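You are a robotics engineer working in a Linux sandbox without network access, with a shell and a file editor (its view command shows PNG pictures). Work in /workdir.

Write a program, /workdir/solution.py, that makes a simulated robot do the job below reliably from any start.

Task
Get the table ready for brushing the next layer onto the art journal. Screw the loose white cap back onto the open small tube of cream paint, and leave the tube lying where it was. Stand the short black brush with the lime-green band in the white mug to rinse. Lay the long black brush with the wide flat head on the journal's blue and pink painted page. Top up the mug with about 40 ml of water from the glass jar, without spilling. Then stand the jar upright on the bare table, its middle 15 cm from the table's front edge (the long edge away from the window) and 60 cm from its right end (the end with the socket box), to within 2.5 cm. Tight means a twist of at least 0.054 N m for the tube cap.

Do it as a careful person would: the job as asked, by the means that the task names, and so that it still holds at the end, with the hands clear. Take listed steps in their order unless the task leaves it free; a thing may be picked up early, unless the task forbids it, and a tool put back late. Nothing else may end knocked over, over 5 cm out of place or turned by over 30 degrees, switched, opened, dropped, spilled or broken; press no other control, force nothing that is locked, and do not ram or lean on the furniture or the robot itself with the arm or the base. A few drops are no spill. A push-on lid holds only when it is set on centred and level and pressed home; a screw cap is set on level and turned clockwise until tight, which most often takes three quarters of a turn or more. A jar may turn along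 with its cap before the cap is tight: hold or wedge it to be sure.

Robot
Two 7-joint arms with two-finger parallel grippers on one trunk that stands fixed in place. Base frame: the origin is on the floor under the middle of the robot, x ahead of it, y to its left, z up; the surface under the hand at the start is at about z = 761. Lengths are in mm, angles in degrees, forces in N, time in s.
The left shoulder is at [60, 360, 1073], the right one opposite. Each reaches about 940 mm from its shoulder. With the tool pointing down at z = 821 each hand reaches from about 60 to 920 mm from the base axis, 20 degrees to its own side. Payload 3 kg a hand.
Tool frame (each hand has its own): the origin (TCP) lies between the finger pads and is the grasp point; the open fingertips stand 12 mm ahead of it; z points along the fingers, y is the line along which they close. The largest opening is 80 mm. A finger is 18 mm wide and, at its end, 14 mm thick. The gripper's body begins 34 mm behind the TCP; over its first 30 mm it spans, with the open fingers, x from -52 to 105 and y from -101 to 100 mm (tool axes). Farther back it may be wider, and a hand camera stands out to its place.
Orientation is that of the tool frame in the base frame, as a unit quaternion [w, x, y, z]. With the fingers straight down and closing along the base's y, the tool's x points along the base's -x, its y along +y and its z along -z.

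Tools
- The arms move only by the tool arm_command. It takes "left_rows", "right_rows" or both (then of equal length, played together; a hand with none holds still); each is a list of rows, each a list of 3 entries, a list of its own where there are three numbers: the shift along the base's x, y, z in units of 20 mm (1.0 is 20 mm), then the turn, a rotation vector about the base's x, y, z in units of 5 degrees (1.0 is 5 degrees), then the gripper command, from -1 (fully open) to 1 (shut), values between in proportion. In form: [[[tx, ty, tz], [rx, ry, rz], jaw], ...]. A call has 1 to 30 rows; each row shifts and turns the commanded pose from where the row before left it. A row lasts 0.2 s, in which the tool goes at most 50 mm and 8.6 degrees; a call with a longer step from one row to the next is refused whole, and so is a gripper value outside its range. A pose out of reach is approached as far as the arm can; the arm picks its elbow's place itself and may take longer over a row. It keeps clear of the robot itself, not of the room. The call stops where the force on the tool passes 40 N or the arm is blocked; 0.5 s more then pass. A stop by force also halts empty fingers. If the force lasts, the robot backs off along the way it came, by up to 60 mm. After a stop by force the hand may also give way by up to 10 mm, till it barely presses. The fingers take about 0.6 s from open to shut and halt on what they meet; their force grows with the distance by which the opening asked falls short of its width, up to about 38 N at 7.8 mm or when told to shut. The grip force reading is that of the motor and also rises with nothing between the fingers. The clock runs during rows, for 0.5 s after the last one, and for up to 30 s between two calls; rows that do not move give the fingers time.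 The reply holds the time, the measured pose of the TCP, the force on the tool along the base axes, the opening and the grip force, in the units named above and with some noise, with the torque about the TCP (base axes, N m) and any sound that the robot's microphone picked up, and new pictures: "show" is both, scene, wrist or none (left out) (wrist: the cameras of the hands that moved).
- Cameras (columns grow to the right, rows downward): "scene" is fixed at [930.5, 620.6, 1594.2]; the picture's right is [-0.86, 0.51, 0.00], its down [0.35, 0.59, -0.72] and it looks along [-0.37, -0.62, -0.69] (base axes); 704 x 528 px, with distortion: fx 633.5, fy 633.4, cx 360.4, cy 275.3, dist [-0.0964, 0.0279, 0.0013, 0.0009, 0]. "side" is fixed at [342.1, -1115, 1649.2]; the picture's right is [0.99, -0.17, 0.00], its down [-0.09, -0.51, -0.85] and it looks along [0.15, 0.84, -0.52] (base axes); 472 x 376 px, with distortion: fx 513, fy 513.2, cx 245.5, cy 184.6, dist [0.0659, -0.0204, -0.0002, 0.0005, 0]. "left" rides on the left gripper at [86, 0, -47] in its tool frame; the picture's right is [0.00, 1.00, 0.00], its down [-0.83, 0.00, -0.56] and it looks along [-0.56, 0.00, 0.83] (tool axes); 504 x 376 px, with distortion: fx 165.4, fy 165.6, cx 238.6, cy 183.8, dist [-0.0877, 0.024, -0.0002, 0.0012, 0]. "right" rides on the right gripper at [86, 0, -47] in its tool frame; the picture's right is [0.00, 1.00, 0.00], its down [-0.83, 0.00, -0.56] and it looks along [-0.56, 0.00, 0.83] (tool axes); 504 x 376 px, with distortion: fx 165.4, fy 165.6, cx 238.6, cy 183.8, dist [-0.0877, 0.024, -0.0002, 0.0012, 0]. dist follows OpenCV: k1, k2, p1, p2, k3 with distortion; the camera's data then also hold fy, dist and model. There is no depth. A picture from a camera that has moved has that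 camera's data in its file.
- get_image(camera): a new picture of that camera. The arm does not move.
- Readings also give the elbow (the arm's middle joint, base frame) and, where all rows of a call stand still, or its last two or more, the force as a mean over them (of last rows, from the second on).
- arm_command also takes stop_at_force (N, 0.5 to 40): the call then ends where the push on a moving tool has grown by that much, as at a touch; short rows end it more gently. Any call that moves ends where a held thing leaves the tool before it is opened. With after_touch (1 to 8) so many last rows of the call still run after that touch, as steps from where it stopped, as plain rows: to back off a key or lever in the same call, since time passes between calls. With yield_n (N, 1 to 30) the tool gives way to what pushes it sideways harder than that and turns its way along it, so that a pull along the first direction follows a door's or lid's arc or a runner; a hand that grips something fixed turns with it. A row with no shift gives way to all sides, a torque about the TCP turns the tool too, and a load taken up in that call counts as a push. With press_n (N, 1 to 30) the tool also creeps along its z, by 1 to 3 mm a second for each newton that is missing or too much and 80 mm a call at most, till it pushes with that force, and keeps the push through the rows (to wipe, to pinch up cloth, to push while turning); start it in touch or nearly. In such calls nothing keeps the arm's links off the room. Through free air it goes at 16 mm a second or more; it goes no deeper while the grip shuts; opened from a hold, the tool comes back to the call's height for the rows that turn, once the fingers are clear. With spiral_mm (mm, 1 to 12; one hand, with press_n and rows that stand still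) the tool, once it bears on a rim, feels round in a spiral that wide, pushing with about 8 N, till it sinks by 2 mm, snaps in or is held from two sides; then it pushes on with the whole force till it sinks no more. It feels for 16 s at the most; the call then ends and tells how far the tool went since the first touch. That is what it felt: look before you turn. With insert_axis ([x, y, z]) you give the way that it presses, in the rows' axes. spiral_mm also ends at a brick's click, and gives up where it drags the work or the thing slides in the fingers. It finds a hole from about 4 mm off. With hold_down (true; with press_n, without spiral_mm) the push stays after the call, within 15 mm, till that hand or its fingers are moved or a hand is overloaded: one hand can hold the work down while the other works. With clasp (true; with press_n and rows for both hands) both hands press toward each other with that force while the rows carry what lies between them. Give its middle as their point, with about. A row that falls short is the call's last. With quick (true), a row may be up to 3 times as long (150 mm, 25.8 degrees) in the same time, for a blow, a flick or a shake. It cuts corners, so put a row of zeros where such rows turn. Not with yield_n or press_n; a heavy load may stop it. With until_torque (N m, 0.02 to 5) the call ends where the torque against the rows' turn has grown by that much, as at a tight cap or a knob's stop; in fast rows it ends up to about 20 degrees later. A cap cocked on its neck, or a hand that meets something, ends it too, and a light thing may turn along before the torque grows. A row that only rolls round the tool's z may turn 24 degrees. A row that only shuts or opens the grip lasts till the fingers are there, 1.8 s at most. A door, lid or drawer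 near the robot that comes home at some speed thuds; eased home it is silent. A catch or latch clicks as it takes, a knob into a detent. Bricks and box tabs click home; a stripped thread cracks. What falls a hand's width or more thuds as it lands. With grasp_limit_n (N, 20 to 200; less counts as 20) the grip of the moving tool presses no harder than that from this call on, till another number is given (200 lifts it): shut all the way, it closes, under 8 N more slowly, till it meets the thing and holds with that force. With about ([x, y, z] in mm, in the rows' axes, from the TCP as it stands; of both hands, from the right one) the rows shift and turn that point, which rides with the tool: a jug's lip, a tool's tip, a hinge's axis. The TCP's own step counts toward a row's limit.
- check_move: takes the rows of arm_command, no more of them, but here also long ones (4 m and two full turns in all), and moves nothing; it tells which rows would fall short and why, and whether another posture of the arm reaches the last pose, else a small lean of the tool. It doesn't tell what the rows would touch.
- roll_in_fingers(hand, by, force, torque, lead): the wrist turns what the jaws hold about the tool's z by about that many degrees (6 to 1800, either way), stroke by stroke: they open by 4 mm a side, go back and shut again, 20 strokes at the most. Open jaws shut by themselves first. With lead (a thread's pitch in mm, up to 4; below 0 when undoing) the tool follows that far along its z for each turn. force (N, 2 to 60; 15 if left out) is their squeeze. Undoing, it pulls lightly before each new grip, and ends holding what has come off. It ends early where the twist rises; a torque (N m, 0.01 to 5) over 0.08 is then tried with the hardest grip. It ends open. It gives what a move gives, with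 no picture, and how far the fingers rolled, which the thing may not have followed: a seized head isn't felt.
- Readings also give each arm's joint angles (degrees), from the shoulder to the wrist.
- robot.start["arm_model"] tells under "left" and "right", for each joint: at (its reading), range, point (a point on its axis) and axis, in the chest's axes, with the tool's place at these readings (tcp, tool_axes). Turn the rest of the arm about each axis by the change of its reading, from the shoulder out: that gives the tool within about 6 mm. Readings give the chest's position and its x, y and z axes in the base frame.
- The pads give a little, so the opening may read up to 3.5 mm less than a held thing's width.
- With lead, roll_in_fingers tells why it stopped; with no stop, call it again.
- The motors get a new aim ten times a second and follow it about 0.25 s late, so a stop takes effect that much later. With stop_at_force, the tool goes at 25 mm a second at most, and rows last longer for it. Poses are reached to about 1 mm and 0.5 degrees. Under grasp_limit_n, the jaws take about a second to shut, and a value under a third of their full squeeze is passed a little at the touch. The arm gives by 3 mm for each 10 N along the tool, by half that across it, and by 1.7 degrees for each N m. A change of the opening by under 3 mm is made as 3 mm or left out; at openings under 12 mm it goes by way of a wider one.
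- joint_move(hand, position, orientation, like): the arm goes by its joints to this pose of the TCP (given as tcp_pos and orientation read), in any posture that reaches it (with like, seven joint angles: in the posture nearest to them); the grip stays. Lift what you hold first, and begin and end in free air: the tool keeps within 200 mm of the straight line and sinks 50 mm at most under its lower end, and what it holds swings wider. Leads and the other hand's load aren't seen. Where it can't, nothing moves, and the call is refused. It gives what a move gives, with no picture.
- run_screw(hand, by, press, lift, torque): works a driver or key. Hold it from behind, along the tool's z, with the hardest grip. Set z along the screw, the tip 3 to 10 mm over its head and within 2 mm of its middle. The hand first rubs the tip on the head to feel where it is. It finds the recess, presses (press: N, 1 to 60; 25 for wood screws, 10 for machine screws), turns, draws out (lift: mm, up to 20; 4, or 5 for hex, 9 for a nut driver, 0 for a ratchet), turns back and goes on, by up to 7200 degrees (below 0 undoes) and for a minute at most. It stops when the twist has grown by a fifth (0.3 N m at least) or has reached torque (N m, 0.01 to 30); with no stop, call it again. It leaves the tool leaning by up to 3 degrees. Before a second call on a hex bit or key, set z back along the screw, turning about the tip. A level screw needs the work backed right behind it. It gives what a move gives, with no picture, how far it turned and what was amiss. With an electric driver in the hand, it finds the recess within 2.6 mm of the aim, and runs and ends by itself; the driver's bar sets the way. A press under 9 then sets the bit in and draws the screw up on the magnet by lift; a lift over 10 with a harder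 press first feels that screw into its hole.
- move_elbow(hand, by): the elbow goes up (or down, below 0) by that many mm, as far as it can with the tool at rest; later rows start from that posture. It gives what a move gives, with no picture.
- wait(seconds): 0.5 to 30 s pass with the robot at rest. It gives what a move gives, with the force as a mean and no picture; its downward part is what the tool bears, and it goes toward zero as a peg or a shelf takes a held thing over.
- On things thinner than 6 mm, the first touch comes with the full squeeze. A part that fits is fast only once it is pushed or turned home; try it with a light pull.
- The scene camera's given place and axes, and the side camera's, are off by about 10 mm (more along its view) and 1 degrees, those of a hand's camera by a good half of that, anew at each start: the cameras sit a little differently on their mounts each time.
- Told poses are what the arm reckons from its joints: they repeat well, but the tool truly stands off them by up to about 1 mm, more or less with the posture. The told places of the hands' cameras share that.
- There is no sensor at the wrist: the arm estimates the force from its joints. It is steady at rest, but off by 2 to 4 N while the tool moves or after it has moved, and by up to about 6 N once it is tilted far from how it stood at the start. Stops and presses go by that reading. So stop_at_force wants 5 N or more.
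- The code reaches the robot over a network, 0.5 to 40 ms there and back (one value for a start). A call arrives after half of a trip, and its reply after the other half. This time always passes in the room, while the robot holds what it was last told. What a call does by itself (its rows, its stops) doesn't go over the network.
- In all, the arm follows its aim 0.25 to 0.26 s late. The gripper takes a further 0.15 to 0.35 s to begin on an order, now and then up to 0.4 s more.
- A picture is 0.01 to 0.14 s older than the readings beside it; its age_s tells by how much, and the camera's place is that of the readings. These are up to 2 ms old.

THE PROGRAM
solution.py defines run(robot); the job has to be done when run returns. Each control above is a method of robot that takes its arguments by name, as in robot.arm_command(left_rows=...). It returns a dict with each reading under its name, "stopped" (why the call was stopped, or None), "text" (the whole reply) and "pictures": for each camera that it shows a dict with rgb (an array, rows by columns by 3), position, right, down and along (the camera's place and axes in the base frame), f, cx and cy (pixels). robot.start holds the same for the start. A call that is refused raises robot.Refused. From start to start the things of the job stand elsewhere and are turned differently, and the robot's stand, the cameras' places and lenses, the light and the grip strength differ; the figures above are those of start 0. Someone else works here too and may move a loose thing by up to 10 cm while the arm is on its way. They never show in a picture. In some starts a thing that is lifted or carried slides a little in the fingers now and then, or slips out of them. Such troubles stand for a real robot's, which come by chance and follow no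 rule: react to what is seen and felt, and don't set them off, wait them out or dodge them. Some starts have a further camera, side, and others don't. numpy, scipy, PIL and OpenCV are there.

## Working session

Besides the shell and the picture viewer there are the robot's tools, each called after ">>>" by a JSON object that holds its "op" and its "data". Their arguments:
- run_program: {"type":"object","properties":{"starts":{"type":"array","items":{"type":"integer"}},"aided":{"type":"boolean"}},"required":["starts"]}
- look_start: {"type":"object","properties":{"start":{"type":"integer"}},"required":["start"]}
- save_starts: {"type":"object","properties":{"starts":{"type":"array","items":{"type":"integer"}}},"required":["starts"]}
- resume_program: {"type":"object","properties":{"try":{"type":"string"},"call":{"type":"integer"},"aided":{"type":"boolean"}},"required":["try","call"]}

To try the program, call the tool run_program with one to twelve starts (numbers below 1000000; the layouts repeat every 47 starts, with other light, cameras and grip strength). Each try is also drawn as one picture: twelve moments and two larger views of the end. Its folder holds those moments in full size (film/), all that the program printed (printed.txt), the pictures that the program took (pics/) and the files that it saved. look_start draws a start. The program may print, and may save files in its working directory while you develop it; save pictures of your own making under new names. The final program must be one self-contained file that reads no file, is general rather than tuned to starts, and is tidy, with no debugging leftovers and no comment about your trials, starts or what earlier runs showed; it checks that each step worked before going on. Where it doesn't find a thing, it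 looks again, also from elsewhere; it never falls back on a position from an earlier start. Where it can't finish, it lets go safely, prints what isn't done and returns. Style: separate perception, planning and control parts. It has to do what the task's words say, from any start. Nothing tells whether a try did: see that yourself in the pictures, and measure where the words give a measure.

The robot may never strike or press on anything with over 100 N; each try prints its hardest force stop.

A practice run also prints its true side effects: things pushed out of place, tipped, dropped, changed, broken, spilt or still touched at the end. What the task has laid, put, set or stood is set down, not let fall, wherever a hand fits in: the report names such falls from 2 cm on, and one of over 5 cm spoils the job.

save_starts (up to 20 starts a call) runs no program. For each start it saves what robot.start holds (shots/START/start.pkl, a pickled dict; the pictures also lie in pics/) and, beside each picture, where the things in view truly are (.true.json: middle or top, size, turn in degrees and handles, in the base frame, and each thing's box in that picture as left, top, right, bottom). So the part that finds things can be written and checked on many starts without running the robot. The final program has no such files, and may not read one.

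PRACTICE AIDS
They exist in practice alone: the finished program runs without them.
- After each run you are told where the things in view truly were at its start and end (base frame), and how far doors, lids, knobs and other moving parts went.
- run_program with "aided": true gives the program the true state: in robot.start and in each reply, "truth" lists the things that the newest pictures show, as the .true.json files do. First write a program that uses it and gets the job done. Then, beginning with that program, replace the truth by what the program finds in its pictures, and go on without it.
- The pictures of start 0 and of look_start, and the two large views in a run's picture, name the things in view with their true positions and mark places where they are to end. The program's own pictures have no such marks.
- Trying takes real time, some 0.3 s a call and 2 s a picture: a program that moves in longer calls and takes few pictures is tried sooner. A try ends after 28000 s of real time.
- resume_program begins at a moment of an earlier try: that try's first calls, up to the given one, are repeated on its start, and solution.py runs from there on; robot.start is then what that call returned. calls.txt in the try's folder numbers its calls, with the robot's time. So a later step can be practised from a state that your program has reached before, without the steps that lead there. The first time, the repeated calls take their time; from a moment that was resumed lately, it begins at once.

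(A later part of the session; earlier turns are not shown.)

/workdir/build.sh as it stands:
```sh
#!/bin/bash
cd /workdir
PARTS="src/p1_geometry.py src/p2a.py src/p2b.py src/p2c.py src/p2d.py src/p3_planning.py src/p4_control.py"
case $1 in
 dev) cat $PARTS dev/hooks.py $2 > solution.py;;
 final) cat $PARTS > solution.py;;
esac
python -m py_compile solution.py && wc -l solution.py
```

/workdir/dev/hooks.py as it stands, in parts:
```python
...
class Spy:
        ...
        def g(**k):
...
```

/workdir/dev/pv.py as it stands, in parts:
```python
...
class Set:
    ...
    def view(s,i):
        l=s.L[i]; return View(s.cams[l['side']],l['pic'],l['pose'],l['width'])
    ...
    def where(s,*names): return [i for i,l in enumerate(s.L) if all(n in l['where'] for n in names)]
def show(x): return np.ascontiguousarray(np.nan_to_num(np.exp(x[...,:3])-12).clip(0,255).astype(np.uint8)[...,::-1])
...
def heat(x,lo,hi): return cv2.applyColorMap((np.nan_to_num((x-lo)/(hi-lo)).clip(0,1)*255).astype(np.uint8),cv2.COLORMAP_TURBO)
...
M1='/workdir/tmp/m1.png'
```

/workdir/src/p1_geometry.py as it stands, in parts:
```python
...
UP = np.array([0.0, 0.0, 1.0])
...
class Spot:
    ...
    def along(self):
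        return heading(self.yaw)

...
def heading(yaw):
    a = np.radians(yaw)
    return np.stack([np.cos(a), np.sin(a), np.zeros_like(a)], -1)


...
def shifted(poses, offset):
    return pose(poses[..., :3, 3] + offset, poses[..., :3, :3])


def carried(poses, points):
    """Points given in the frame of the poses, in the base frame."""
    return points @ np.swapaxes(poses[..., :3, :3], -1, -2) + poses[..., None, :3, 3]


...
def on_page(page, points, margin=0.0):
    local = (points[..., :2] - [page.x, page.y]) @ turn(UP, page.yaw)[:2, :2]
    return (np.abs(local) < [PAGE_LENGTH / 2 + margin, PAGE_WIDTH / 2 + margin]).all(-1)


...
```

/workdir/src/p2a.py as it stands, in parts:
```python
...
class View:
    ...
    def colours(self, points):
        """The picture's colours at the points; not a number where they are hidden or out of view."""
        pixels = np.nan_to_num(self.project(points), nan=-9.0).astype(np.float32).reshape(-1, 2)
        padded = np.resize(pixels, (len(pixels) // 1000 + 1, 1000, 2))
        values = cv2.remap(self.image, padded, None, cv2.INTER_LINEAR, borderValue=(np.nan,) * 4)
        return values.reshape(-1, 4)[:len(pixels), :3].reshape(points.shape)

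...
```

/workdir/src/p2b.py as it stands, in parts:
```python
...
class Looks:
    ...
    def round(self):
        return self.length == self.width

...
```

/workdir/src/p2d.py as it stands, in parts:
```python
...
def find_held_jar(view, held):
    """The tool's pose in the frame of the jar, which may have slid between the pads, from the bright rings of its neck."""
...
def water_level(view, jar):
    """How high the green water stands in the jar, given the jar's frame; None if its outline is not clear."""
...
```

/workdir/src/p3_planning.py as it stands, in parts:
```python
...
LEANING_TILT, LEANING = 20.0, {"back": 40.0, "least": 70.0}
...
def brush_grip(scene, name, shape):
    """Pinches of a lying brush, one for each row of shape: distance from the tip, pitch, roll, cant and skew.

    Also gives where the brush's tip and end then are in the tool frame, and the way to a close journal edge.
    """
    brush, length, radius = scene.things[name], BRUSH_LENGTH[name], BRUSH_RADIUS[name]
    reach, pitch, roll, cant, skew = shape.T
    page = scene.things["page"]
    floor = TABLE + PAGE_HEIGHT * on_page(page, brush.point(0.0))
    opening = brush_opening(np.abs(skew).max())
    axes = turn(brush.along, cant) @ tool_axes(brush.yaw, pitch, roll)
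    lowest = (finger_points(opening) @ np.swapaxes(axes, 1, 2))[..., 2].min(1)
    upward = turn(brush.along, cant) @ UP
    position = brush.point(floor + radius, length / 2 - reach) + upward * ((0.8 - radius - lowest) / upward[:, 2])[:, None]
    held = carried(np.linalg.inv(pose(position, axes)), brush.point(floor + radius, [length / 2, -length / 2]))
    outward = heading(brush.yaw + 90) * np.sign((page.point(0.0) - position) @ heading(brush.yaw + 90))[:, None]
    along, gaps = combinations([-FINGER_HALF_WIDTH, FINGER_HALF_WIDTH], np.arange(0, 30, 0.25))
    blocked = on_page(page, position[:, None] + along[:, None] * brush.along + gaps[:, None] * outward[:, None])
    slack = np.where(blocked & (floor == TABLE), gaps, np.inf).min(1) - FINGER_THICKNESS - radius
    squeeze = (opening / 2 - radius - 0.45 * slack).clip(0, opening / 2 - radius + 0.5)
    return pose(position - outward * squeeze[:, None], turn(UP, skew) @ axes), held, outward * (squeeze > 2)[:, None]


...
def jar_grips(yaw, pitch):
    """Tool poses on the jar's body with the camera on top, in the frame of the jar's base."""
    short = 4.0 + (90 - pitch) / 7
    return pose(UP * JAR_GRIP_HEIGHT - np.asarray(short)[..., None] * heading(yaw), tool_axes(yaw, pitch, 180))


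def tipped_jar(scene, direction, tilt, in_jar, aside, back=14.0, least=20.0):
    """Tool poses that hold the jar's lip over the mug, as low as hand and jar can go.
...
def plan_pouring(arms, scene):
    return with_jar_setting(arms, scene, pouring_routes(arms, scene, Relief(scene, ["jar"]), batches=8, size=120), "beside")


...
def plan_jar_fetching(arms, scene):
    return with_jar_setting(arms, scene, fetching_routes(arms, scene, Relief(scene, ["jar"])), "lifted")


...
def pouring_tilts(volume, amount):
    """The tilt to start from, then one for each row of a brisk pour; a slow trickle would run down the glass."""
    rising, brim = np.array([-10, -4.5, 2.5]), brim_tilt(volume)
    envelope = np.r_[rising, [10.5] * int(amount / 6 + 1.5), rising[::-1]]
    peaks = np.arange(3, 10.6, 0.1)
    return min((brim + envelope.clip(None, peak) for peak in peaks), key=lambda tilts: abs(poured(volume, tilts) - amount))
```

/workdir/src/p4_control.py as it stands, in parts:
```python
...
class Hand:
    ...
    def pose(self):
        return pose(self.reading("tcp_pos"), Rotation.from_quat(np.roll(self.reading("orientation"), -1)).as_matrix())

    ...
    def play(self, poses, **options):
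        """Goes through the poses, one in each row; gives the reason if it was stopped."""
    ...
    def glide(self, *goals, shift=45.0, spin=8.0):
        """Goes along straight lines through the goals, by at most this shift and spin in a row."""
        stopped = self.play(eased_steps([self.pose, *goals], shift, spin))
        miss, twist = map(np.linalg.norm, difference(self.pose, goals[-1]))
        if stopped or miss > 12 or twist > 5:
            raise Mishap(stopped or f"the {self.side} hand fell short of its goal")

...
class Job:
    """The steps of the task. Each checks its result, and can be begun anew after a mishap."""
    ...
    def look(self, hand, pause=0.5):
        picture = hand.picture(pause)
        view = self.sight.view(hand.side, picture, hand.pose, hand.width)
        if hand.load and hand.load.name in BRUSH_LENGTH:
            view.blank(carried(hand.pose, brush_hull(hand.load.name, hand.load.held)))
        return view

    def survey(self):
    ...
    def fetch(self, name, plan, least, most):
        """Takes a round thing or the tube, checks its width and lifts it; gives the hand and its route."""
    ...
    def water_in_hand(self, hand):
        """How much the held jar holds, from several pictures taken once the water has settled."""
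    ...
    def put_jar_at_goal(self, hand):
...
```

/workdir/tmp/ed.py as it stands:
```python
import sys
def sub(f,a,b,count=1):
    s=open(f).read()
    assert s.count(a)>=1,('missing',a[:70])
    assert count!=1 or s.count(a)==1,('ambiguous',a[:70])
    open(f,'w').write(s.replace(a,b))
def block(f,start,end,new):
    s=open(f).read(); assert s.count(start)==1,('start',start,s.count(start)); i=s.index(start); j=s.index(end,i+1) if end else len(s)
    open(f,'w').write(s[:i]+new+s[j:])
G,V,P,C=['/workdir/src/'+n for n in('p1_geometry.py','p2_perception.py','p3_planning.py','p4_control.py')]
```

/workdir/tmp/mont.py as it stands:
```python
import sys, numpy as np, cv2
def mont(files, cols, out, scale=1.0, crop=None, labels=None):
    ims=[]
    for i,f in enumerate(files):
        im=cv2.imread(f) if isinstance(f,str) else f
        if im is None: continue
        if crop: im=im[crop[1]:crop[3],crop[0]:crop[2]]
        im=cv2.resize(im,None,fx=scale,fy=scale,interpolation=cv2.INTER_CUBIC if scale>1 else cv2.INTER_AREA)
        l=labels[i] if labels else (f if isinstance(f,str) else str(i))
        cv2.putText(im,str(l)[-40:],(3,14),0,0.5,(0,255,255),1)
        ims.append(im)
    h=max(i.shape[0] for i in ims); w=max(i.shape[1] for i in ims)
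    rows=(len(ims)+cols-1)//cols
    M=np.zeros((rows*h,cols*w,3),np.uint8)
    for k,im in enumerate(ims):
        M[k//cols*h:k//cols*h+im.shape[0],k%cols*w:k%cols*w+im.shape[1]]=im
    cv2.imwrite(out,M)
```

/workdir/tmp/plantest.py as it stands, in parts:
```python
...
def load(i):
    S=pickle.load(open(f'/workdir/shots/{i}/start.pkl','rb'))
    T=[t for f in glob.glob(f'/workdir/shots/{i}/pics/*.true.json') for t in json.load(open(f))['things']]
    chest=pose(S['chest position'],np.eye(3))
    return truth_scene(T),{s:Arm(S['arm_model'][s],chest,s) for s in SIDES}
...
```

```bash
cd /workdir && cat > tmp/t15.py <<'E'
import sys; sys.path.insert(0,'/workdir/dev')
from pv import *
warnings.simplefilter('ignore')
ims=[];lab=[]
for r in sys.argv[1:]:
  S=Set(r)
  for i in S.where('water_in_hand')[:6]:
    tool=S.L[i]['pose']; p=min([76,83,90],key=lambda p:abs(p-np.degrees(np.arccos(-tool[2,2]))))
    v=S.view(i); h=find_held_jar(v,jar_grips(0.,float(p))); J=v.tool@np.linalg.inv(h); z=water_level(v,J)
    a,R=np.meshgrid(np.arange(-180,180,1.),np.arange(41,24,-.25)); P=carried(J,heading(-a)*R[...,None]+z*UP); c=v.colours(P)
    im=show(c); im[32,::20]=(0,0,255); g=heat(c[...,1]-c[...,0],-.2,.15); g[32,::20]=0
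    print(r,i,p,round(z,1),J[:3,2].round(3)*57.3,(np.linalg.inv(h)[:3,3]-np.linalg.inv(jar_grips(0.,float(p)))[:3,3]))
    ims+=[np.vstack([im,g])]; lab+=[f'{r} {i} {z:.1f}']
mont(ims,3,M1,1.2,None,lab)
E
python tmp/t15.py 24_49 24_0 24_7
```

```text
24_49 40 90 60.1 [-0.  -0.  57.3] [-0.5   0.12  0.25]
24_49 41 90 60.2 [-0.  -0.  57.3] [-0.5   0.12  0.25]
24_49 42 90 60.3 [-0.  -0.  57.3] [-0.5  -0.    0.25]
24_49 46 90 47.8 [-0.23 -0.11 57.3 ] [-0.5   0.    0.25]
24_49 47 90 46.5 [-0.23 -0.11 57.3 ] [-0.5   0.    0.25]
24_49 48 90 46.7 [-0.29 -0.23 57.3 ] [-0.5  -0.    0.25]
24_0 40 90 57.3 [-0.  -0.  57.3] [-0.25  0.63 -0.25]
24_0 41 90 57.3 [-0.  -0.  57.3] [-0.25  0.63 -0.25]
24_0 42 90 57.9 [-0.  -0.  57.3] [-0.25  0.63 -0.25]
24_0 46 90 48.4 [-0.06 -0.17 57.3 ] [-0.25  0.87 -0.  ]
24_0 47 90 48.7 [-0.06 -0.23 57.3 ] [-0.25  0.88  0.25]
24_0 48 90 48.3 [-0.06 -0.17 57.3 ] [-0.25  0.75  0.  ]
24_7 40 90 55.1 [-0.    0.06 57.3 ] [ 0.75 -0.13 -1.25]
24_7 41 90 54.9 [ 0.06  0.11 57.3 ] [ 0.75 -0.12 -1.25]
24_7 42 90 54.9 [-0.    0.06 57.3 ] [ 0.75 -0.25 -1.25]
24_7 46 90 44.0 [ 0.17  0.06 57.3 ] [ 0.25 -0.12 -1.  ]
24_7 47 90 45.8 [ 0.17  0.06 57.3 ] [ 0.25 -0.12 -1.  ]
24_7 48 90 44.8 [ 0.17  0.06 57.3 ] [ 0.25 -0.12 -1.  ]
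```

View /workdir/tmp/m1.png

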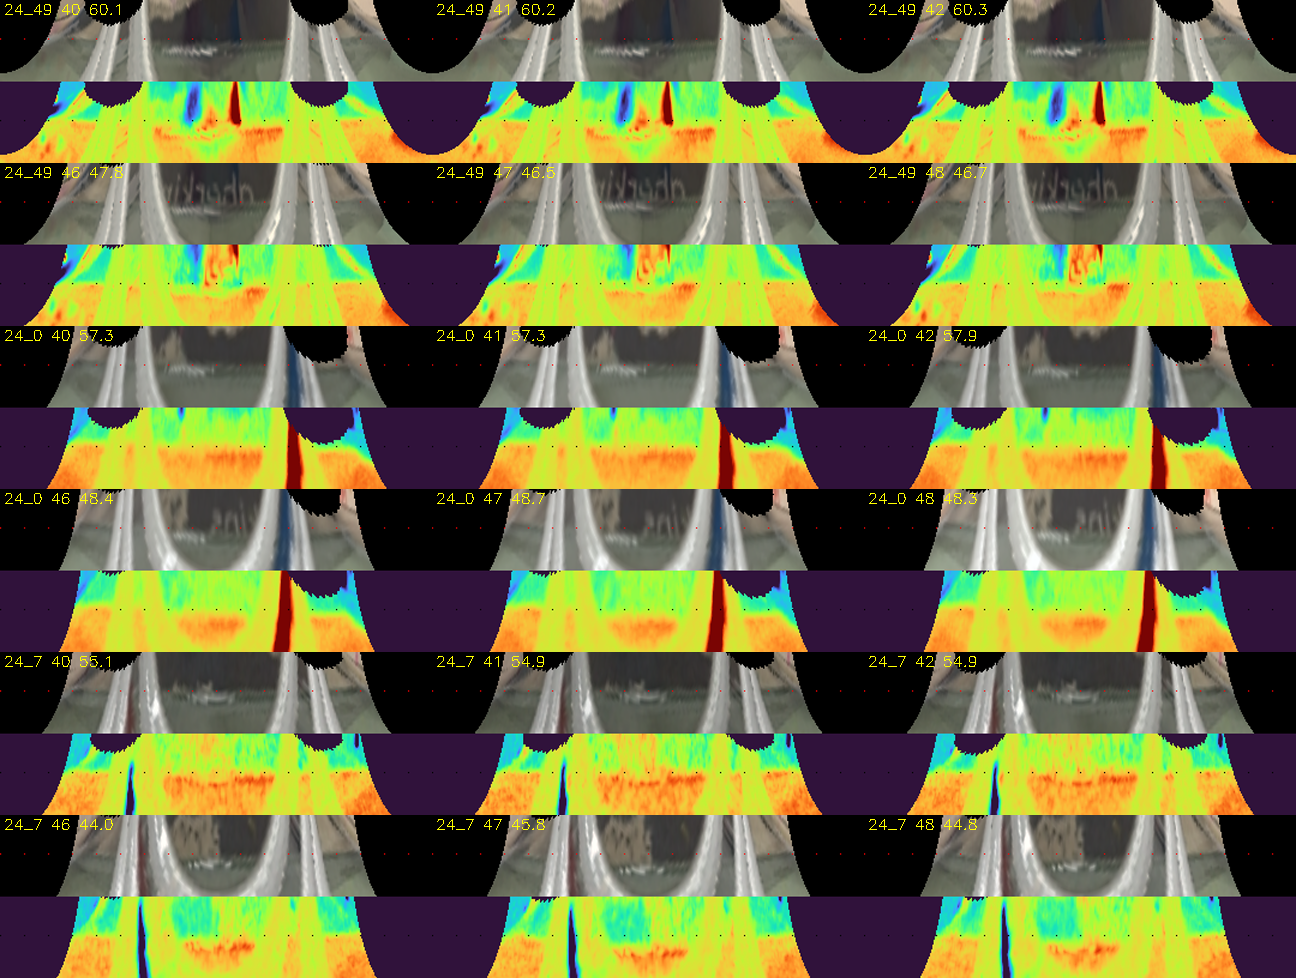

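```bash
cd /workdir && python - <<'E'
import sys; sys.path.insert(0,'/workdir/tmp')
from ed import *
sub(P,"blocked = on_page(page, position[:, None] + along[:, None] * brush.along + gaps[:, None] * outward[:, None])","blocked = on_page(page, position[:, None] + along[:, None] * brush.along + gaps[:, None] * outward[:, None], 1.0)")
E
cat > tmp/exp_spill.py <<'E'
def _run(robot):
    global print
    job=Job(robot); import builtins; print=lambda *a,**k: None; job.survey(); print=builtins.print; scene=job.scene
    if plan_pouring(job.arms, scene) is None:
        job.put_jar_at_goal(job.fetch("jar", lambda: plan_jar_fetching(job.arms, scene), 55, 68)[0])
    hand, route = job.fetch("jar", lambda: plan_pouring(job.arms, scene), 64, 76)
    hand.glide(route.poses["beside"], shift=18.0, spin=4.0)
    volume=job.water_in_hand(hand)
    off=-heading(route.notes["direction"])*85+UP*15
    def holding(tilts, **where):
        return shifted(tipped_jar(scene, route.notes["direction"], np.array(tilts), hand.load.held, route.notes["aside"], **where),off)
    tilts = pouring_tilts(volume, 40)
    hand.glide(holding(LEANING_TILT, **LEANING), shift=12.0, spin=3.0)
    hand.glide(*holding(np.linspace(LEANING_TILT, tilts[0], 3)[1:]), shift=10.0, spin=2.5)
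    hand.load.held = find_held_jar(job.look(hand), hand.load.held)
    tl=lambda: round(np.degrees(np.arccos((hand.pose@np.linalg.inv(hand.load.held))[2,2])),2)
    a=tl(); hand.play(holding(tilts[1:])); b=tl()
    hand.glide(*holding(np.linspace(tilts[0], LEANING_TILT, 3)[:2]), holding(LEANING_TILT, **LEANING), shift=12.0, spin=4.0)
    hand.glide(route.poses["beside"], shift=18.0, spin=4.0)
    v2=job.water_in_hand(hand)
    print('RES',route.side,round(volume,1),round(v2,1),round(volume-v2,1),'tilt0',tilts[0].round(2),a,b,'peak',tilts.max().round(2),'pitch',round(np.degrees(np.arccos(-route.notes['held'][2,2]))))
    hand.glide(route.poses["lifted"], shift=18.0, spin=4.0); job.water_in_hand(hand)
E
./build.sh dev tmp/exp_spill.py
```

```text
2152 solution.py
```

>>> {"op": "run_program", "data": {"starts": [49,0,7,5,11,58,63], "aided": true}}

```text
start 49: the program ran to its end; ended at 161 s after 89 calls; force stops 0; side effects: spilled 39 ml or g; jar is still touched; something was spilt; picture: runs/025_start49/film.png
truly, at the start (base frame, mm): small cream paint tube middle [430.0, 130.0, 772.0], turned -90.0 degrees; lime-banded brush middle [638.0, -21.0, 766.0], turned 1.0 degrees; rinsing mug middle [874.0, -20.0, 810.0], turned -89.0 degrees; wide flat brush middle [534.0, -259.0, 767.0], turned 52.0 degrees; art journal middle [667.0, 72.0, 766.0], turned -89.0 degrees; water jar middle [689.0, -269.0, 825.0], turned 54.0 degrees; table front top [345.0, 50.0, 760.0], turned -90.0 degrees; heat tool switch middle [736.0, -421.0, 816.0], slid to 0.0 (shut 0.0, open 12.0); heat tool middle [742.0, -421.0, 786.0], turned 2.0 degrees; wide flat brush bristles middle [606.0, -169.0, 766.0], turned to 0.1 degrees (shut -45.0, open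 45.0); clip lever middle [670.0, 151.0, 777.0], turned to -1.5 degrees (shut -31.0, open 30.0); bulldog clip middle [669.0, 160.0, 769.0], turned -89.0 degrees; large pink paint tube middle [682.0, 237.0, 774.0], turned -82.0 degrees; tube cap middle [743.0, 208.0, 779.0], turned 100.0 degrees; pink paint dab middle [636.0, -121.0, 765.0], slid to -0.0 (shut 0.0, open 1.0); peach paint dab middle [615.0, -118.0, 765.0], slid to -0.0 (shut 0.0, open 1.0)
truly, at the end (base frame, mm): small cream paint tube middle [430.0, 130.0, 772.0], turned -90.0 degrees; lime-banded brush middle [638.0, -21.0, 766.0], turned 1.0 degrees; rinsing mug middle [874.0, -20.0, 810.0], turned -89.0 degrees; wide flat brush middle [534.0, -259.0, 767.0], turned 52.0 degrees; art journal middle [667.0, 72.0, 766.0], turned -89.0 degrees; water jar middle [688.0, -268.0, 858.0], turned 54.0 degrees; table front top [345.0, 50.0, 760.0], turned -90.0 degrees; wide flat brush bristles middle [606.0, -169.0, 766.0], turned to 0.1 degrees (shut -45.0, open 45.0); heat tool switch middle [736.0, -421.0, 816.0], slid to 0.0 (shut 0.0, open 12.0); red paint dab middle [663.0, -121.0, 765.0], slid to -0.0 (shut 0.0, open 1.0); heat tool middle [742.0, -421.0, 786.0], turned 2.0 degrees; pink paint dab middle [636.0, -121.0, 765.0], slid to -0.0 (shut 0.0, open 1.0); paint palette middle [659.0, -106.0, 762.0], turned -92.0 degrees; peach paint dab middle [615.0, -118.0, 765.0], slid to -0.0 (shut 0.0, open 1.0); cream paint dab middle [589.0, -112.0, 765.0], slid to -0.0 (shut 0.0, open 1.0); lime-banded brush bristles middle [725.0, -19.0, 765.0], turned to 0.1 degrees (shut -45.0, open 45.0)
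truly, parts that move: heat tool switch slides from 0 (shut) to 12 (open) mm: 0 at the start, 0 to 0 on the way, 0 at the end; wide flat brush bristles turns from -45 (shut) to 45 (open) degrees: 0.1 at the start, 0.1 to 0.1 on the way, 0.1 at the end; clip lever turns from -31 (shut) to 30 (open) degrees: -1.5 at the start, -1.5 to -1.5 on the way, -1.5 at the end; pink paint dab slides from 0 (shut) to 1 (open) mm: -0 at the start, -0 to -0 on the way, -0 at the end; peach paint dab slides from 0 (shut) to 1 (open) mm: -0 at the start, -0 to -0 on the way, -0 at the end; painted page turns from 0 (shut) to 180 (open) degrees: -0 at the start, -0 to -0 on the way, -0 at the end; lime-banded brush bristles turns from -45 (shut) to 45 (open) degrees: 0.1 at the start, 0.1 to 0.1 on the way, 0.1 at the end; cream paint dab slides from 0 (shut) to 1 (open) mm: -0 at the start, -0 to -0 on the way, -0 at the end
  dbg levels [60.2 60.1 60.2]
  dbg levels [49.2 48.4 46.4]
RES left 191.8 152.7 39.0 tilt0 57.27 57.35 57.08 peak 76.07 pitch 90
  dbg levels [49.  49.2 49.2]
cpu 38

start 0: the program ran to its end; ended at 148 s after 88 calls; force stops 0; side effects: jar is still touched; picture: runs/025_start0/film.png
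truly, at the start (base frame, mm): small cream paint tube middle [430.0, 180.0, 772.0], turned -90.0 degrees; lime-banded brush middle [638.0, 29.0, 766.0], turned 1.0 degrees; rinsing mug middle [902.0, 108.0, 810.0], turned -10.0 degrees; wide flat brush middle [841.0, -218.0, 767.0], turned 156.0 degrees; art journal middle [667.0, 122.0, 766.0], turned -89.0 degrees; water jar middle [872.0, -33.0, 825.0], turned 26.0 degrees; table front top [345.0, 100.0, 760.0], turned -90.0 degrees; heat tool switch middle [736.0, -371.0, 816.0], slid to 0.0 (shut 0.0, open 12.0); wide flat brush bristles middle [736.0, -171.0, 766.0], turned to 0.1 degrees (shut -45.0, open 45.0); heat tool middle [742.0, -371.0, 786.0], turned 2.0 degrees; red paint dab middle [663.0, -71.0, 765.0], slid to -0.0 (shut 0.0, open 1.0); pink paint dab middle [636.0, -71.0, 765.0], slid to -0.0 (shut 0.0, open 1.0); peach paint dab middle [615.0, -68.0, 765.0], slid to -0.0 (shut 0.0, open 1.0); paint palette middle [659.0, -56.0, 762.0], turned -92.0 degrees; cream paint dab middle [589.0, -62.0, 765.0], slid to -0.0 (shut 0.0, open 1.0); clip lever middle [670.0, 201.0, 777.0], turned to -1.5 degrees (shut -31.0, open 30.0)
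truly, at the end (base frame, mm): small cream paint tube middle [430.0, 180.0, 772.0], turned -90.0 degrees; lime-banded brush middle [638.0, 29.0, 766.0], turned 1.0 degrees; rinsing mug middle [902.0, 108.0, 810.0], turned -10.0 degrees; wide flat brush middle [841.0, -218.0, 767.0], turned 156.0 degrees; art journal middle [667.0, 122.0, 766.0], turned -89.0 degrees; water jar middle [873.0, -32.0, 859.0], turned 26.0 degrees; table front top [345.0, 100.0, 760.0], turned -90.0 degrees; lime-banded brush bristles middle [725.0, 31.0, 765.0], turned to 0.1 degrees (shut -45.0, open 45.0); clip lever middle [1034.0, 2.0, 773.0], turned to -31.0 degrees (shut -31.0, open 30.0); bulldog clip middle [1028.0, 12.0, 768.0], turned -60.0 degrees; plastic scraper card middle [818.0, 142.0, 761.0], turned -83.0 degrees; wide flat brush bristles middle [736.0, -171.0, 766.0], turned to 0.1 degrees (shut -45.0, open 45.0); red paint dab middle [663.0, -71.0, 765.0], slid to -0.0 (shut 0.0, open 1.0); paint palette middle [659.0, -56.0, 762.0], turned -92.0 degrees; sponge middle [1040.0, -170.0, 776.0]; pink paint dab middle [636.0, -71.0, 765.0], slid to -0.0 (shut 0.0, open 1.0)
truly, parts that move: heat tool switch slides from 0 (shut) to 12 (open) mm: 0 at the start, 0 to 0 on the way, 0 at the end; wide flat brush bristles turns from -45 (shut) to 45 (open) degrees: 0.1 at the start, 0.1 to 0.1 on the way, 0.1 at the end; red paint dab slides from 0 (shut) to 1 (open) mm: -0 at the start, -0 to -0 on the way, -0 at the end; pink paint dab slides from 0 (shut) to 1 (open) mm: -0 at the start, -0 to -0 on the way, -0 at the end; peach paint dab slides from 0 (shut) to 1 (open) mm: -0 at the start, -0 to -0 on the way, -0 at the end; cream paint dab slides from 0 (shut) to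 1 (open) mm: -0 at the start, -0 to -0 on the way, -0 at the end; clip lever turns from -31 (shut) to 30 (open) degrees: -1.5 at the start, -31 to -1.5 on the way, -31 at the end; painted page turns from 0 (shut) to 180 (open) degrees: -0 at the start, -0 to -0 on the way, -0 at the end
  dbg levels [57.6 57.5 57.1]
  dbg levels [57.2 57.2 58. ]
RES right 183.3 181.6 1.7 tilt0 58.18 58.41 58.67 peak 76.98 pitch 90
  dbg levels [57.  57.4 57.3]
cpu 27

start 7: the program ran to its end; ended at 150 s after 88 calls; force stops 0; side effects: spilled 39 ml or g; jar is still touched; something was spilt; picture: runs/025_start7/film.png
truly, at the start (base frame, mm): small cream paint tube middle [480.0, 180.0, 772.0], turned -90.0 degrees; lime-banded brush middle [688.0, 29.0, 766.0], turned 1.0 degrees; rinsing mug middle [893.0, -15.0, 810.0], turned 92.0 degrees; wide flat brush middle [899.0, -199.0, 767.0], turned 180.0 degrees; art journal middle [717.0, 122.0, 766.0], turned -89.0 degrees; water jar middle [943.0, -128.0, 825.0], turned -158.0 degrees; table front top [395.0, 100.0, 760.0], turned -90.0 degrees; pink grid ruler middle [574.0, 229.0, 762.0], turned -91.0 degrees; tube cap middle [450.0, 40.0, 769.0], turned -90.0 degrees; cream paint dab middle [639.0, -62.0, 765.0], slid to -0.0 (shut 0.0, open 1.0); peach paint dab middle [665.0, -68.0, 765.0], slid to -0.0 (shut 0.0, open 1.0); clip lever middle [720.0, 201.0, 777.0], turned to -1.5 degrees (shut -31.0, open 30.0); pink paint dab middle [686.0, -71.0, 765.0], slid to -0.0 (shut 0.0, open 1.0); bulldog clip middle [719.0, 210.0, 769.0], turned -89.0 degrees; painted page middle [717.0, 122.0, 771.0], turned to -0.0 degrees (shut 0.0, open 180.0); ribbon offcut middle [623.0, 371.0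, 762.0], its own corners [[605.0, 388.0, 762.0], [629.0, 349.0, 762.0], [641.0, 354.0, 762.0], [618.0, 393.0, 762.0]], 100% lying open
truly, at the end (base frame, mm): small cream paint tube middle [480.0, 180.0, 772.0], turned -90.0 degrees; lime-banded brush middle [688.0, 29.0, 766.0], turned 1.0 degrees; rinsing mug middle [893.0, -15.0, 810.0], turned 92.0 degrees; wide flat brush middle [899.0, -199.0, 767.0], turned 180.0 degrees; art journal middle [717.0, 122.0, 766.0], turned -89.0 degrees; water jar middle [942.0, -128.0, 860.0], turned -158.0 degrees; table front top [395.0, 100.0, 760.0], turned -90.0 degrees; sponge middle [1090.0, -170.0, 776.0]; wide flat brush bristles middle [784.0, -198.0, 766.0], turned to 0.1 degrees (shut -45.0, open 45.0); clip lever middle [1084.0, 2.0, 773.0], turned to -31.0 degrees (shut -31.0, open 30.0); bulldog clip middle [1078.0, 12.0, 768.0], turned -60.0 degrees; lime-banded brush bristles middle [775.0, 31.0, 765.0], turned to 0.1 degrees (shut -45.0, open 45.0); red paint dab middle [713.0, -71.0, 765.0], slid to -0.0 (shut 0.0, open 1.0); paint palette middle [709.0, -56.0, 762.0], turned -92.0 degrees; pink paint dab middle [686.0, -71.0, 765.0], slid to -0.0 (shut 0.0, open 1.0); heat tool switch middle [786.0, -371.0, 816.0], slid to 0.0 (shut 0.0, open 12.0)
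truly, parts that move: cream paint dab slides from 0 (shut) to 1 (open) mm: -0 at the start, -0 to -0 on the way, -0 at the end; peach paint dab slides from 0 (shut) to 1 (open) mm: -0 at the start, -0 to -0 on the way, -0 at the end; clip lever turns from -31 (shut) to 30 (open) degrees: -1.5 at the start, -31 to -1.5 on the way, -31 at the end; pink paint dab slides from 0 (shut) to 1 (open) mm: -0 at the start, -0 to -0 on the way, -0 at the end; painted page turns from 0 (shut) to 180 (open) degrees: -0 at the start, -0 to -0 on the way, -0 at the end; lime-banded brush bristles turns from -45 (shut) to 45 (open) degrees: 0.1 at the start, 0.1 to 0.1 on the way, 0.1 at the end; red paint dab slides from 0 (shut) to 1 (open) mm: -0 at the start, -0 to -0 on the way, -0 at the end; heat tool switch slides from 0 (shut) to 12 (open) mm: 0 at the start, 0 to 0 on the way, 0 at the end
  dbg levels [55.3 55.6 55.6]
  dbg levels [44.3 44.3 44.4]
RES right 176.5 137.4 39.0 tilt0 58.9 58.84 59.13 peak 77.8 pitch 83
  dbg levels [44.8 45.1 45. ]
cpu 26

start 5: the program ran to its end; ended at 159 s after 89 calls; force stops 0; side effects: spilled 44 ml or g; jar is still touched; something was spilt; picture: runs/025_start5/film.png
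truly, at the start (base frame, mm): small cream paint tube middle [430.0, 180.0, 772.0], turned -90.0 degrees; lime-banded brush middle [638.0, 29.0, 766.0], turned 1.0 degrees; rinsing mug middle [912.0, 39.0, 810.0], turned 85.0 degrees; wide flat brush middle [751.0, -228.0, 767.0], turned 153.0 degrees; art journal middle [667.0, 122.0, 766.0], turned -89.0 degrees; water jar middle [843.0, -72.0, 825.0], turned -10.0 degrees; table front top [345.0, 100.0, 760.0], turned -90.0 degrees; ribbon offcut middle [573.0, 371.0, 762.0], its own corners [[555.0, 388.0, 762.0], [579.0, 349.0, 762.0], [591.0, 355.0, 762.0], [568.0, 393.0, 762.0]], 100% lying open; large pink paint tube middle [682.0, 287.0, 774.0], turned -82.0 degrees; large peach paint tube middle [686.0, 340.0, 774.0], turned -90.0 degrees; pink grid ruler middle [524.0, 229.0, 762.0], turned -91.0 degrees; clip lever middle [670.0, 201.0, 777.0], turned to -1.5 degrees (shut -31.0, open 30.0); wide flat brush bristles middle [649.0, -176.0, 766.0], turned to 0.1 degrees (shut -45.0, open 45.0); bulldog clip middle [669.0, 210.0, 769.0], turned -89.0 degrees; tube cap middle [743.0, 258.0, 779.0], turned 100.0 degrees; cream paint dab middle [589.0, -62.0, 765.0], slid to -0.0 (shut 0.0, open 1.0)
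truly, at the end (base frame, mm): small cream paint tube middle [430.0, 180.0, 772.0], turned -90.0 degrees; lime-banded brush middle [638.0, 29.0, 766.0], turned 1.0 degrees; rinsing mug middle [912.0, 39.0, 810.0], turned 85.0 degrees; wide flat brush middle [751.0, -228.0, 767.0], turned 153.0 degrees; art journal middle [667.0, 122.0, 766.0], turned -89.0 degrees; water jar middle [842.0, -70.0, 857.0], turned -9.0 degrees; table front top [345.0, 100.0, 760.0], turned -90.0 degrees; lime-banded brush bristles middle [725.0, 31.0, 765.0], turned to 0.1 degrees (shut -45.0, open 45.0); red paint dab middle [663.0, -71.0, 765.0], slid to -0.0 (shut 0.0, open 1.0); paint palette middle [659.0, -56.0, 762.0], turned -92.0 degrees; clip lever middle [1034.0, 2.0, 773.0], turned to -31.0 degrees (shut -31.0, open 30.0); pink paint dab middle [636.0, -71.0, 765.0], slid to -0.0 (shut 0.0, open 1.0); bulldog clip middle [1028.0, 12.0, 768.0], turned -60.0 degrees; plastic scraper card middle [818.0, 142.0, 761.0], turned -83.0 degrees; wide flat brush bristles middle [649.0, -176.0, 766.0], turned to 0.1 degrees (shut -45.0, open 45.0); sponge middle [1040.0, -170.0, 776.0]
truly, parts that move: clip lever turns from -31 (shut) to 30 (open) degrees: -1.5 at the start, -31 to -1.5 on the way, -31 at the end; wide flat brush bristles turns from -45 (shut) to 45 (open) degrees: 0.1 at the start, 0.1 to 0.1 on the way, 0.1 at the end; cream paint dab slides from 0 (shut) to 1 (open) mm: -0 at the start, -0 to -0 on the way, -0 at the end; painted page turns from 0 (shut) to 180 (open) degrees: -0 at the start, -0 to -0 on the way, -0 at the end; lime-banded brush bristles turns from -45 (shut) to 45 (open) degrees: 0.1 at the start, 0.1 to 0.1 on the way, 0.1 at the end; peach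 paint dab slides from 0 (shut) to 1 (open) mm: -0 at the start, -0 to -0 on the way, -0 at the end; pink paint dab slides from 0 (shut) to 1 (open) mm: -0 at the start, -0 to -0 on the way, -0 at the end; red paint dab slides from 0 (shut) to 1 (open) mm: -0 at the start, -0 to -0 on the way, -0 at the end
  dbg levels [75.1 75.2 75. ]
  dbg levels [62.9 63.5 63.2]
RES left 242.7 201.9 40.7 tilt0 51.26 51.46 51.54 peak 70.46 pitch 90
  dbg levels [63.5 63.3 62.9]
cpu 31

start 11: the program ran to its end; ended at 151 s after 88 calls; force stops 0; side effects: spilled 19 ml or g; jar is still touched; something was spilt; picture: runs/025_start11/film.png
truly, at the start (base frame, mm): small cream paint tube middle [430.0, 80.0, 772.0], turned -90.0 degrees; lime-banded brush middle [866.0, -156.0, 766.0], turned -175.0 degrees; rinsing mug middle [915.0, -24.0, 810.0], turned -179.0 degrees; wide flat brush middle [624.0, -295.0, 767.0], turned 23.0 degrees; art journal middle [667.0, 22.0, 766.0], turned -89.0 degrees; water jar middle [818.0, -267.0, 825.0], turned 16.0 degrees; table front top [345.0, 0.0, 760.0], turned -90.0 degrees; clip lever middle [670.0, 101.0, 777.0], turned to -1.5 degrees (shut -31.0, open 30.0); large pink paint tube middle [682.0, 187.0, 774.0], turned -82.0 degrees; tube cap middle [743.0, 158.0, 779.0], turned 100.0 degrees; bulldog clip middle [669.0, 110.0, 769.0], turned -89.0 degrees; large peach paint tube middle [686.0, 240.0, 774.0], turned -90.0 degrees; nozzle cap middle [774.0, 201.0, 783.0], turned -82.0 degrees; nozzle cap middle [780.0, 240.0, 783.0], turned -90.0 degrees; painted page middle [667.0, 23.0, 771.0], turned to -0.0 degrees (shut 0.0, open 180.0); small red paint tube middle [808.0, 170.0, 770.0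], turned 100.0 degrees
truly, at the end (base frame, mm): small cream paint tube middle [430.0, 80.0, 772.0], turned -90.0 degrees; lime-banded brush middle [866.0, -156.0, 766.0], turned -175.0 degrees; rinsing mug middle [916.0, -24.0, 810.0], turned -178.0 degrees; wide flat brush middle [624.0, -295.0, 767.0], turned 23.0 degrees; art journal middle [667.0, 22.0, 766.0], turned -89.0 degrees; water jar middle [819.0, -268.0, 858.0], turned 15.0 degrees; table front top [345.0, 0.0, 760.0], turned -90.0 degrees; wide flat brush bristles middle [730.0, -251.0, 766.0], turned to 0.1 degrees (shut -45.0, open 45.0); lime-banded brush bristles middle [780.0, -163.0, 765.0], turned to 0.1 degrees (shut -45.0, open 45.0); red paint dab middle [663.0, -171.0, 765.0], slid to -0.0 (shut 0.0, open 1.0); paint palette middle [659.0, -156.0, 762.0], turned -92.0 degrees; pink paint dab middle [636.0, -171.0, 765.0], slid to -0.0 (shut 0.0, open 1.0); heat tool middle [742.0, -470.0, 786.0], turned 2.0 degrees; sponge middle [1040.0, -270.0, 776.0]; peach paint dab middle [615.0, -168.0, 765.0], slid to -0.0 (shut 0.0, open 1.0); cream paint dab middle [589.0, -162.0, 765.0], slid to -0.0 (shut 0.0, open 1.0)
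truly, parts that move: clip lever turns from -31 (shut) to 30 (open) degrees: -1.5 at the start, -1.5 to -1.5 on the way, -1.5 at the end; painted page turns from 0 (shut) to 180 (open) degrees: -0 at the start, -0 to -0 on the way, -0 at the end; wooden bristle brush bristles turns from -45 (shut) to 45 (open) degrees: 0 at the start, 0 to 0 on the way, 0 at the end; cream paint dab slides from 0 (shut) to 1 (open) mm: -0 at the start, -0 to -0 on the way, -0 at the end; peach paint dab slides from 0 (shut) to 1 (open) mm: -0 at the start, -0 to -0 on the way, -0 at the end; pink paint dab slides from 0 (shut) to 1 (open) mm: -0 at the start, -0 to -0 on the way, -0 at the end; red paint dab slides from 0 (shut) to 1 (open) mm: -0 at the start, -0 to -0 on the way, -0 at the end; wide flat brush bristles turns from -45 (shut) to 45 (open) degrees: 0.1 at the start, 0.1 to 0.1 on the way, 0.1 at the end
  dbg levels [64.9 65.  64.8]
  dbg levels [61.  60.4 62.8]
RES right 208.7 195.1 13.6 tilt0 55.42 55.29 55.48 peak 74.12 pitch 76
  dbg levels [60.8 60.8 60.7]
cpu 24

start 58: the program ran to its end; ended at 153 s after 88 calls; force stops 0; side effects: spilled 41 ml or g; jar is still touched; something was spilt; picture: runs/025_start58/film.png
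truly, at the start (base frame, mm): small cream paint tube middle [430.0, 80.0, 772.0], turned -90.0 degrees; lime-banded brush middle [866.0, -156.0, 766.0], turned -175.0 degrees; rinsing mug middle [915.0, -24.0, 810.0], turned -179.0 degrees; wide flat brush middle [624.0, -295.0, 767.0], turned 23.0 degrees; art journal middle [667.0, 22.0, 766.0], turned -89.0 degrees; water jar middle [818.0, -267.0, 825.0], turned 16.0 degrees; table front top [345.0, 0.0, 760.0], turned -90.0 degrees; heat tool switch middle [736.0, -471.0, 816.0], slid to 0.0 (shut 0.0, open 12.0); heat tool middle [742.0, -470.0, 786.0], turned 2.0 degrees; wide flat brush bristles middle [730.0, -251.0, 766.0], turned to 0.1 degrees (shut -45.0, open 45.0); peach paint dab middle [615.0, -168.0, 765.0], slid to -0.0 (shut 0.0, open 1.0); cream paint dab middle [589.0, -162.0, 765.0], slid to -0.0 (shut 0.0, open 1.0); pink paint dab middle [636.0, -171.0, 765.0], slid to -0.0 (shut 0.0, open 1.0); red paint dab middle [663.0, -171.0, 765.0], slid to -0.0 (shut 0.0, open 1.0); paint palette middle [659.0, -156.0, 762.0], turned -92.0 degrees; pink grid ruler middle [524.0, 129.0, 762.0], turned -91.0 degrees
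truly, at the end (base frame, mm): small cream paint tube middle [430.0, 80.0, 772.0], turned -90.0 degrees; lime-banded brush middle [866.0, -156.0, 766.0], turned -175.0 degrees; rinsing mug middle [915.0, -24.0, 810.0], turned -179.0 degrees; wide flat brush middle [624.0, -295.0, 767.0], turned 23.0 degrees; art journal middle [667.0, 22.0, 766.0], turned -89.0 degrees; water jar middle [819.0, -266.0, 860.0], turned 16.0 degrees; table front top [345.0, 0.0, 760.0], turned -90.0 degrees; wide flat brush bristles middle [730.0, -251.0, 766.0], turned to 0.1 degrees (shut -45.0, open 45.0); lime-banded brush bristles middle [780.0, -163.0, 765.0], turned to 0.1 degrees (shut -45.0, open 45.0); red paint dab middle [663.0, -171.0, 765.0], slid to -0.0 (shut 0.0, open 1.0); paint palette middle [659.0, -156.0, 762.0], turned -92.0 degrees; heat tool switch middle [736.0, -471.0, 816.0], slid to 0.0 (shut 0.0, open 12.0); pink paint dab middle [636.0, -171.0, 765.0], slid to -0.0 (shut 0.0, open 1.0); heat tool middle [742.0, -470.0, 786.0], turned 2.0 degrees; sponge middle [1040.0, -270.0, 776.0]; peach paint dab middle [615.0, -168.0, 765.0], slid to -0.0 (shut 0.0, open 1.0)
truly, parts that move: heat tool switch slides from 0 (shut) to 12 (open) mm: 0 at the start, 0 to 0 on the way, 0 at the end; wide flat brush bristles turns from -45 (shut) to 45 (open) degrees: 0.1 at the start, 0.1 to 0.1 on the way, 0.1 at the end; peach paint dab slides from 0 (shut) to 1 (open) mm: -0 at the start, -0 to -0 on the way, -0 at the end; cream paint dab slides from 0 (shut) to 1 (open) mm: -0 at the start, -0 to -0 on the way, -0 at the end; pink paint dab slides from 0 (shut) to 1 (open) mm: -0 at the start, -0 to -0 on the way, -0 at the end; red paint dab slides from 0 (shut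) to 1 (open) mm: -0 at the start, -0 to -0 on the way, -0 at the end; clip lever turns from -31 (shut) to 30 (open) degrees: -1.5 at the start, -31 to -1.5 on the way, -31 at the end; painted page turns from 0 (shut) to 180 (open) degrees: -0 at the start, -0 to -0 on the way, -0 at the end
  dbg levels [61.2 61.8 61.1]
  dbg levels [49.9 50.4 50.1]
RES right 195.1 157.8 37.3 tilt0 56.9 57.01 57.11 peak 75.6 pitch 90
  dbg levels [50.  50.4 51.1]
cpu 30

start 63: the program ran to its end; ended at 154 s after 88 calls; force stops 0; side effects: spilled 39 ml or g; jar is still touched; something was spilt; picture: runs/025_start63/film.png
truly, at the start (base frame, mm): small cream paint tube middle [430.0, 280.0, 772.0], turned -90.0 degrees; lime-banded brush middle [929.0, 259.0, 766.0], turned -98.0 degrees; rinsing mug middle [833.0, 105.0, 810.0], turned -100.0 degrees; wide flat brush middle [710.0, -212.0, 766.0], turned -161.0 degrees; art journal middle [667.0, 222.0, 766.0], turned -89.0 degrees; water jar middle [888.0, -105.0, 825.0], turned -134.0 degrees; table front top [345.0, 200.0, 760.0], turned -90.0 degrees; ribbon offcut middle [574.0, 471.0, 762.0], its own corners [[555.0, 488.0, 762.0], [579.0, 449.0, 762.0], [591.0, 455.0, 762.0], [568.0, 493.0, 762.0]], 100% lying open; pink grid ruler middle [524.0, 329.0, 762.0], turned -91.0 degrees; large pink paint tube middle [682.0, 387.0, 774.0], turned -82.0 degrees; heat tool switch middle [736.0, -271.0, 816.0], slid to 0.0 (shut 0.0, open 12.0); large peach paint tube middle [686.0, 440.0, 774.0], turned -90.0 degrees; clip lever middle [670.0, 301.0, 777.0], turned to -1.5 degrees (shut -31.0, open 30.0); bulldog clip middle [669.0, 310.0, 769.0], turned -89.0 degrees; tube cap middle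 [743.0, 358.0, 779.0], turned 100.0 degrees; nozzle cap middle [774.0, 400.0, 783.0], turned -82.0 degrees
truly, at the end (base frame, mm): small cream paint tube middle [430.0, 280.0, 772.0], turned -90.0 degrees; lime-banded brush middle [929.0, 259.0, 766.0], turned -98.0 degrees; rinsing mug middle [833.0, 105.0, 810.0], turned -100.0 degrees; wide flat brush middle [710.0, -212.0, 766.0], turned -161.0 degrees; art journal middle [667.0, 222.0, 766.0], turned -89.0 degrees; water jar middle [887.0, -106.0, 859.0], turned -133.0 degrees; table front top [345.0, 200.0, 760.0], turned -90.0 degrees; sponge middle [1040.0, -70.0, 776.0]; heat tool switch middle [736.0, -271.0, 816.0], slid to 0.0 (shut 0.0, open 12.0); heat tool middle [742.0, -271.0, 786.0], turned 2.0 degrees; clip lever middle [1034.0, 102.0, 773.0], turned to -31.0 degrees (shut -31.0, open 30.0); red paint dab middle [663.0, 29.0, 765.0], slid to -0.0 (shut 0.0, open 1.0); bulldog clip middle [1028.0, 112.0, 768.0], turned -60.0 degrees; paint palette middle [659.0, 44.0, 762.0], turned -92.0 degrees; pink paint dab middle [636.0, 29.0, 765.0], slid to -0.0 (shut 0.0, open 1.0); lime-banded brush bristles middle [916.0, 173.0, 765.0], turned to 0.1 degrees (shut -45.0, open 45.0)
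truly, parts that move: heat tool switch slides from 0 (shut) to 12 (open) mm: 0 at the start, 0 to 0 on the way, 0 at the end; clip lever turns from -31 (shut) to 30 (open) degrees: -1.5 at the start, -31 to -1.5 on the way, -31 at the end; painted page turns from 0 (shut) to 180 (open) degrees: -0 at the start, -0 to -0 on the way, -0 at the end; cream paint dab slides from 0 (shut) to 1 (open) mm: -0 at the start, -0 to -0 on the way, -0 at the end; peach paint dab slides from 0 (shut) to 1 (open) mm: -0 at the start, -0 to -0 on the way, -0 at the end; pink paint dab slides from 0 (shut) to 1 (open) mm: -0 at the start, -0 to -0 on the way, -0 at the end; red paint dab slides from 0 (shut) to 1 (open) mm: -0 at the start, -0 to -0 on the way, -0 at the end; lime-banded brush bristles turns from -45 (shut) to 45 (open) degrees: 0.1 at the start, 0.1 to 0.1 on the way, 0.1 at the end
  dbg levels [71.5 67.9 68. ]
  dbg levels [57.2 57.  57.2]
RES right 218.9 181.6 37.3 tilt0 54.27 54.07 54.56 peak 72.97 pitch 76
  dbg levels [57.6 58.3 57.7]
cpu 30
```

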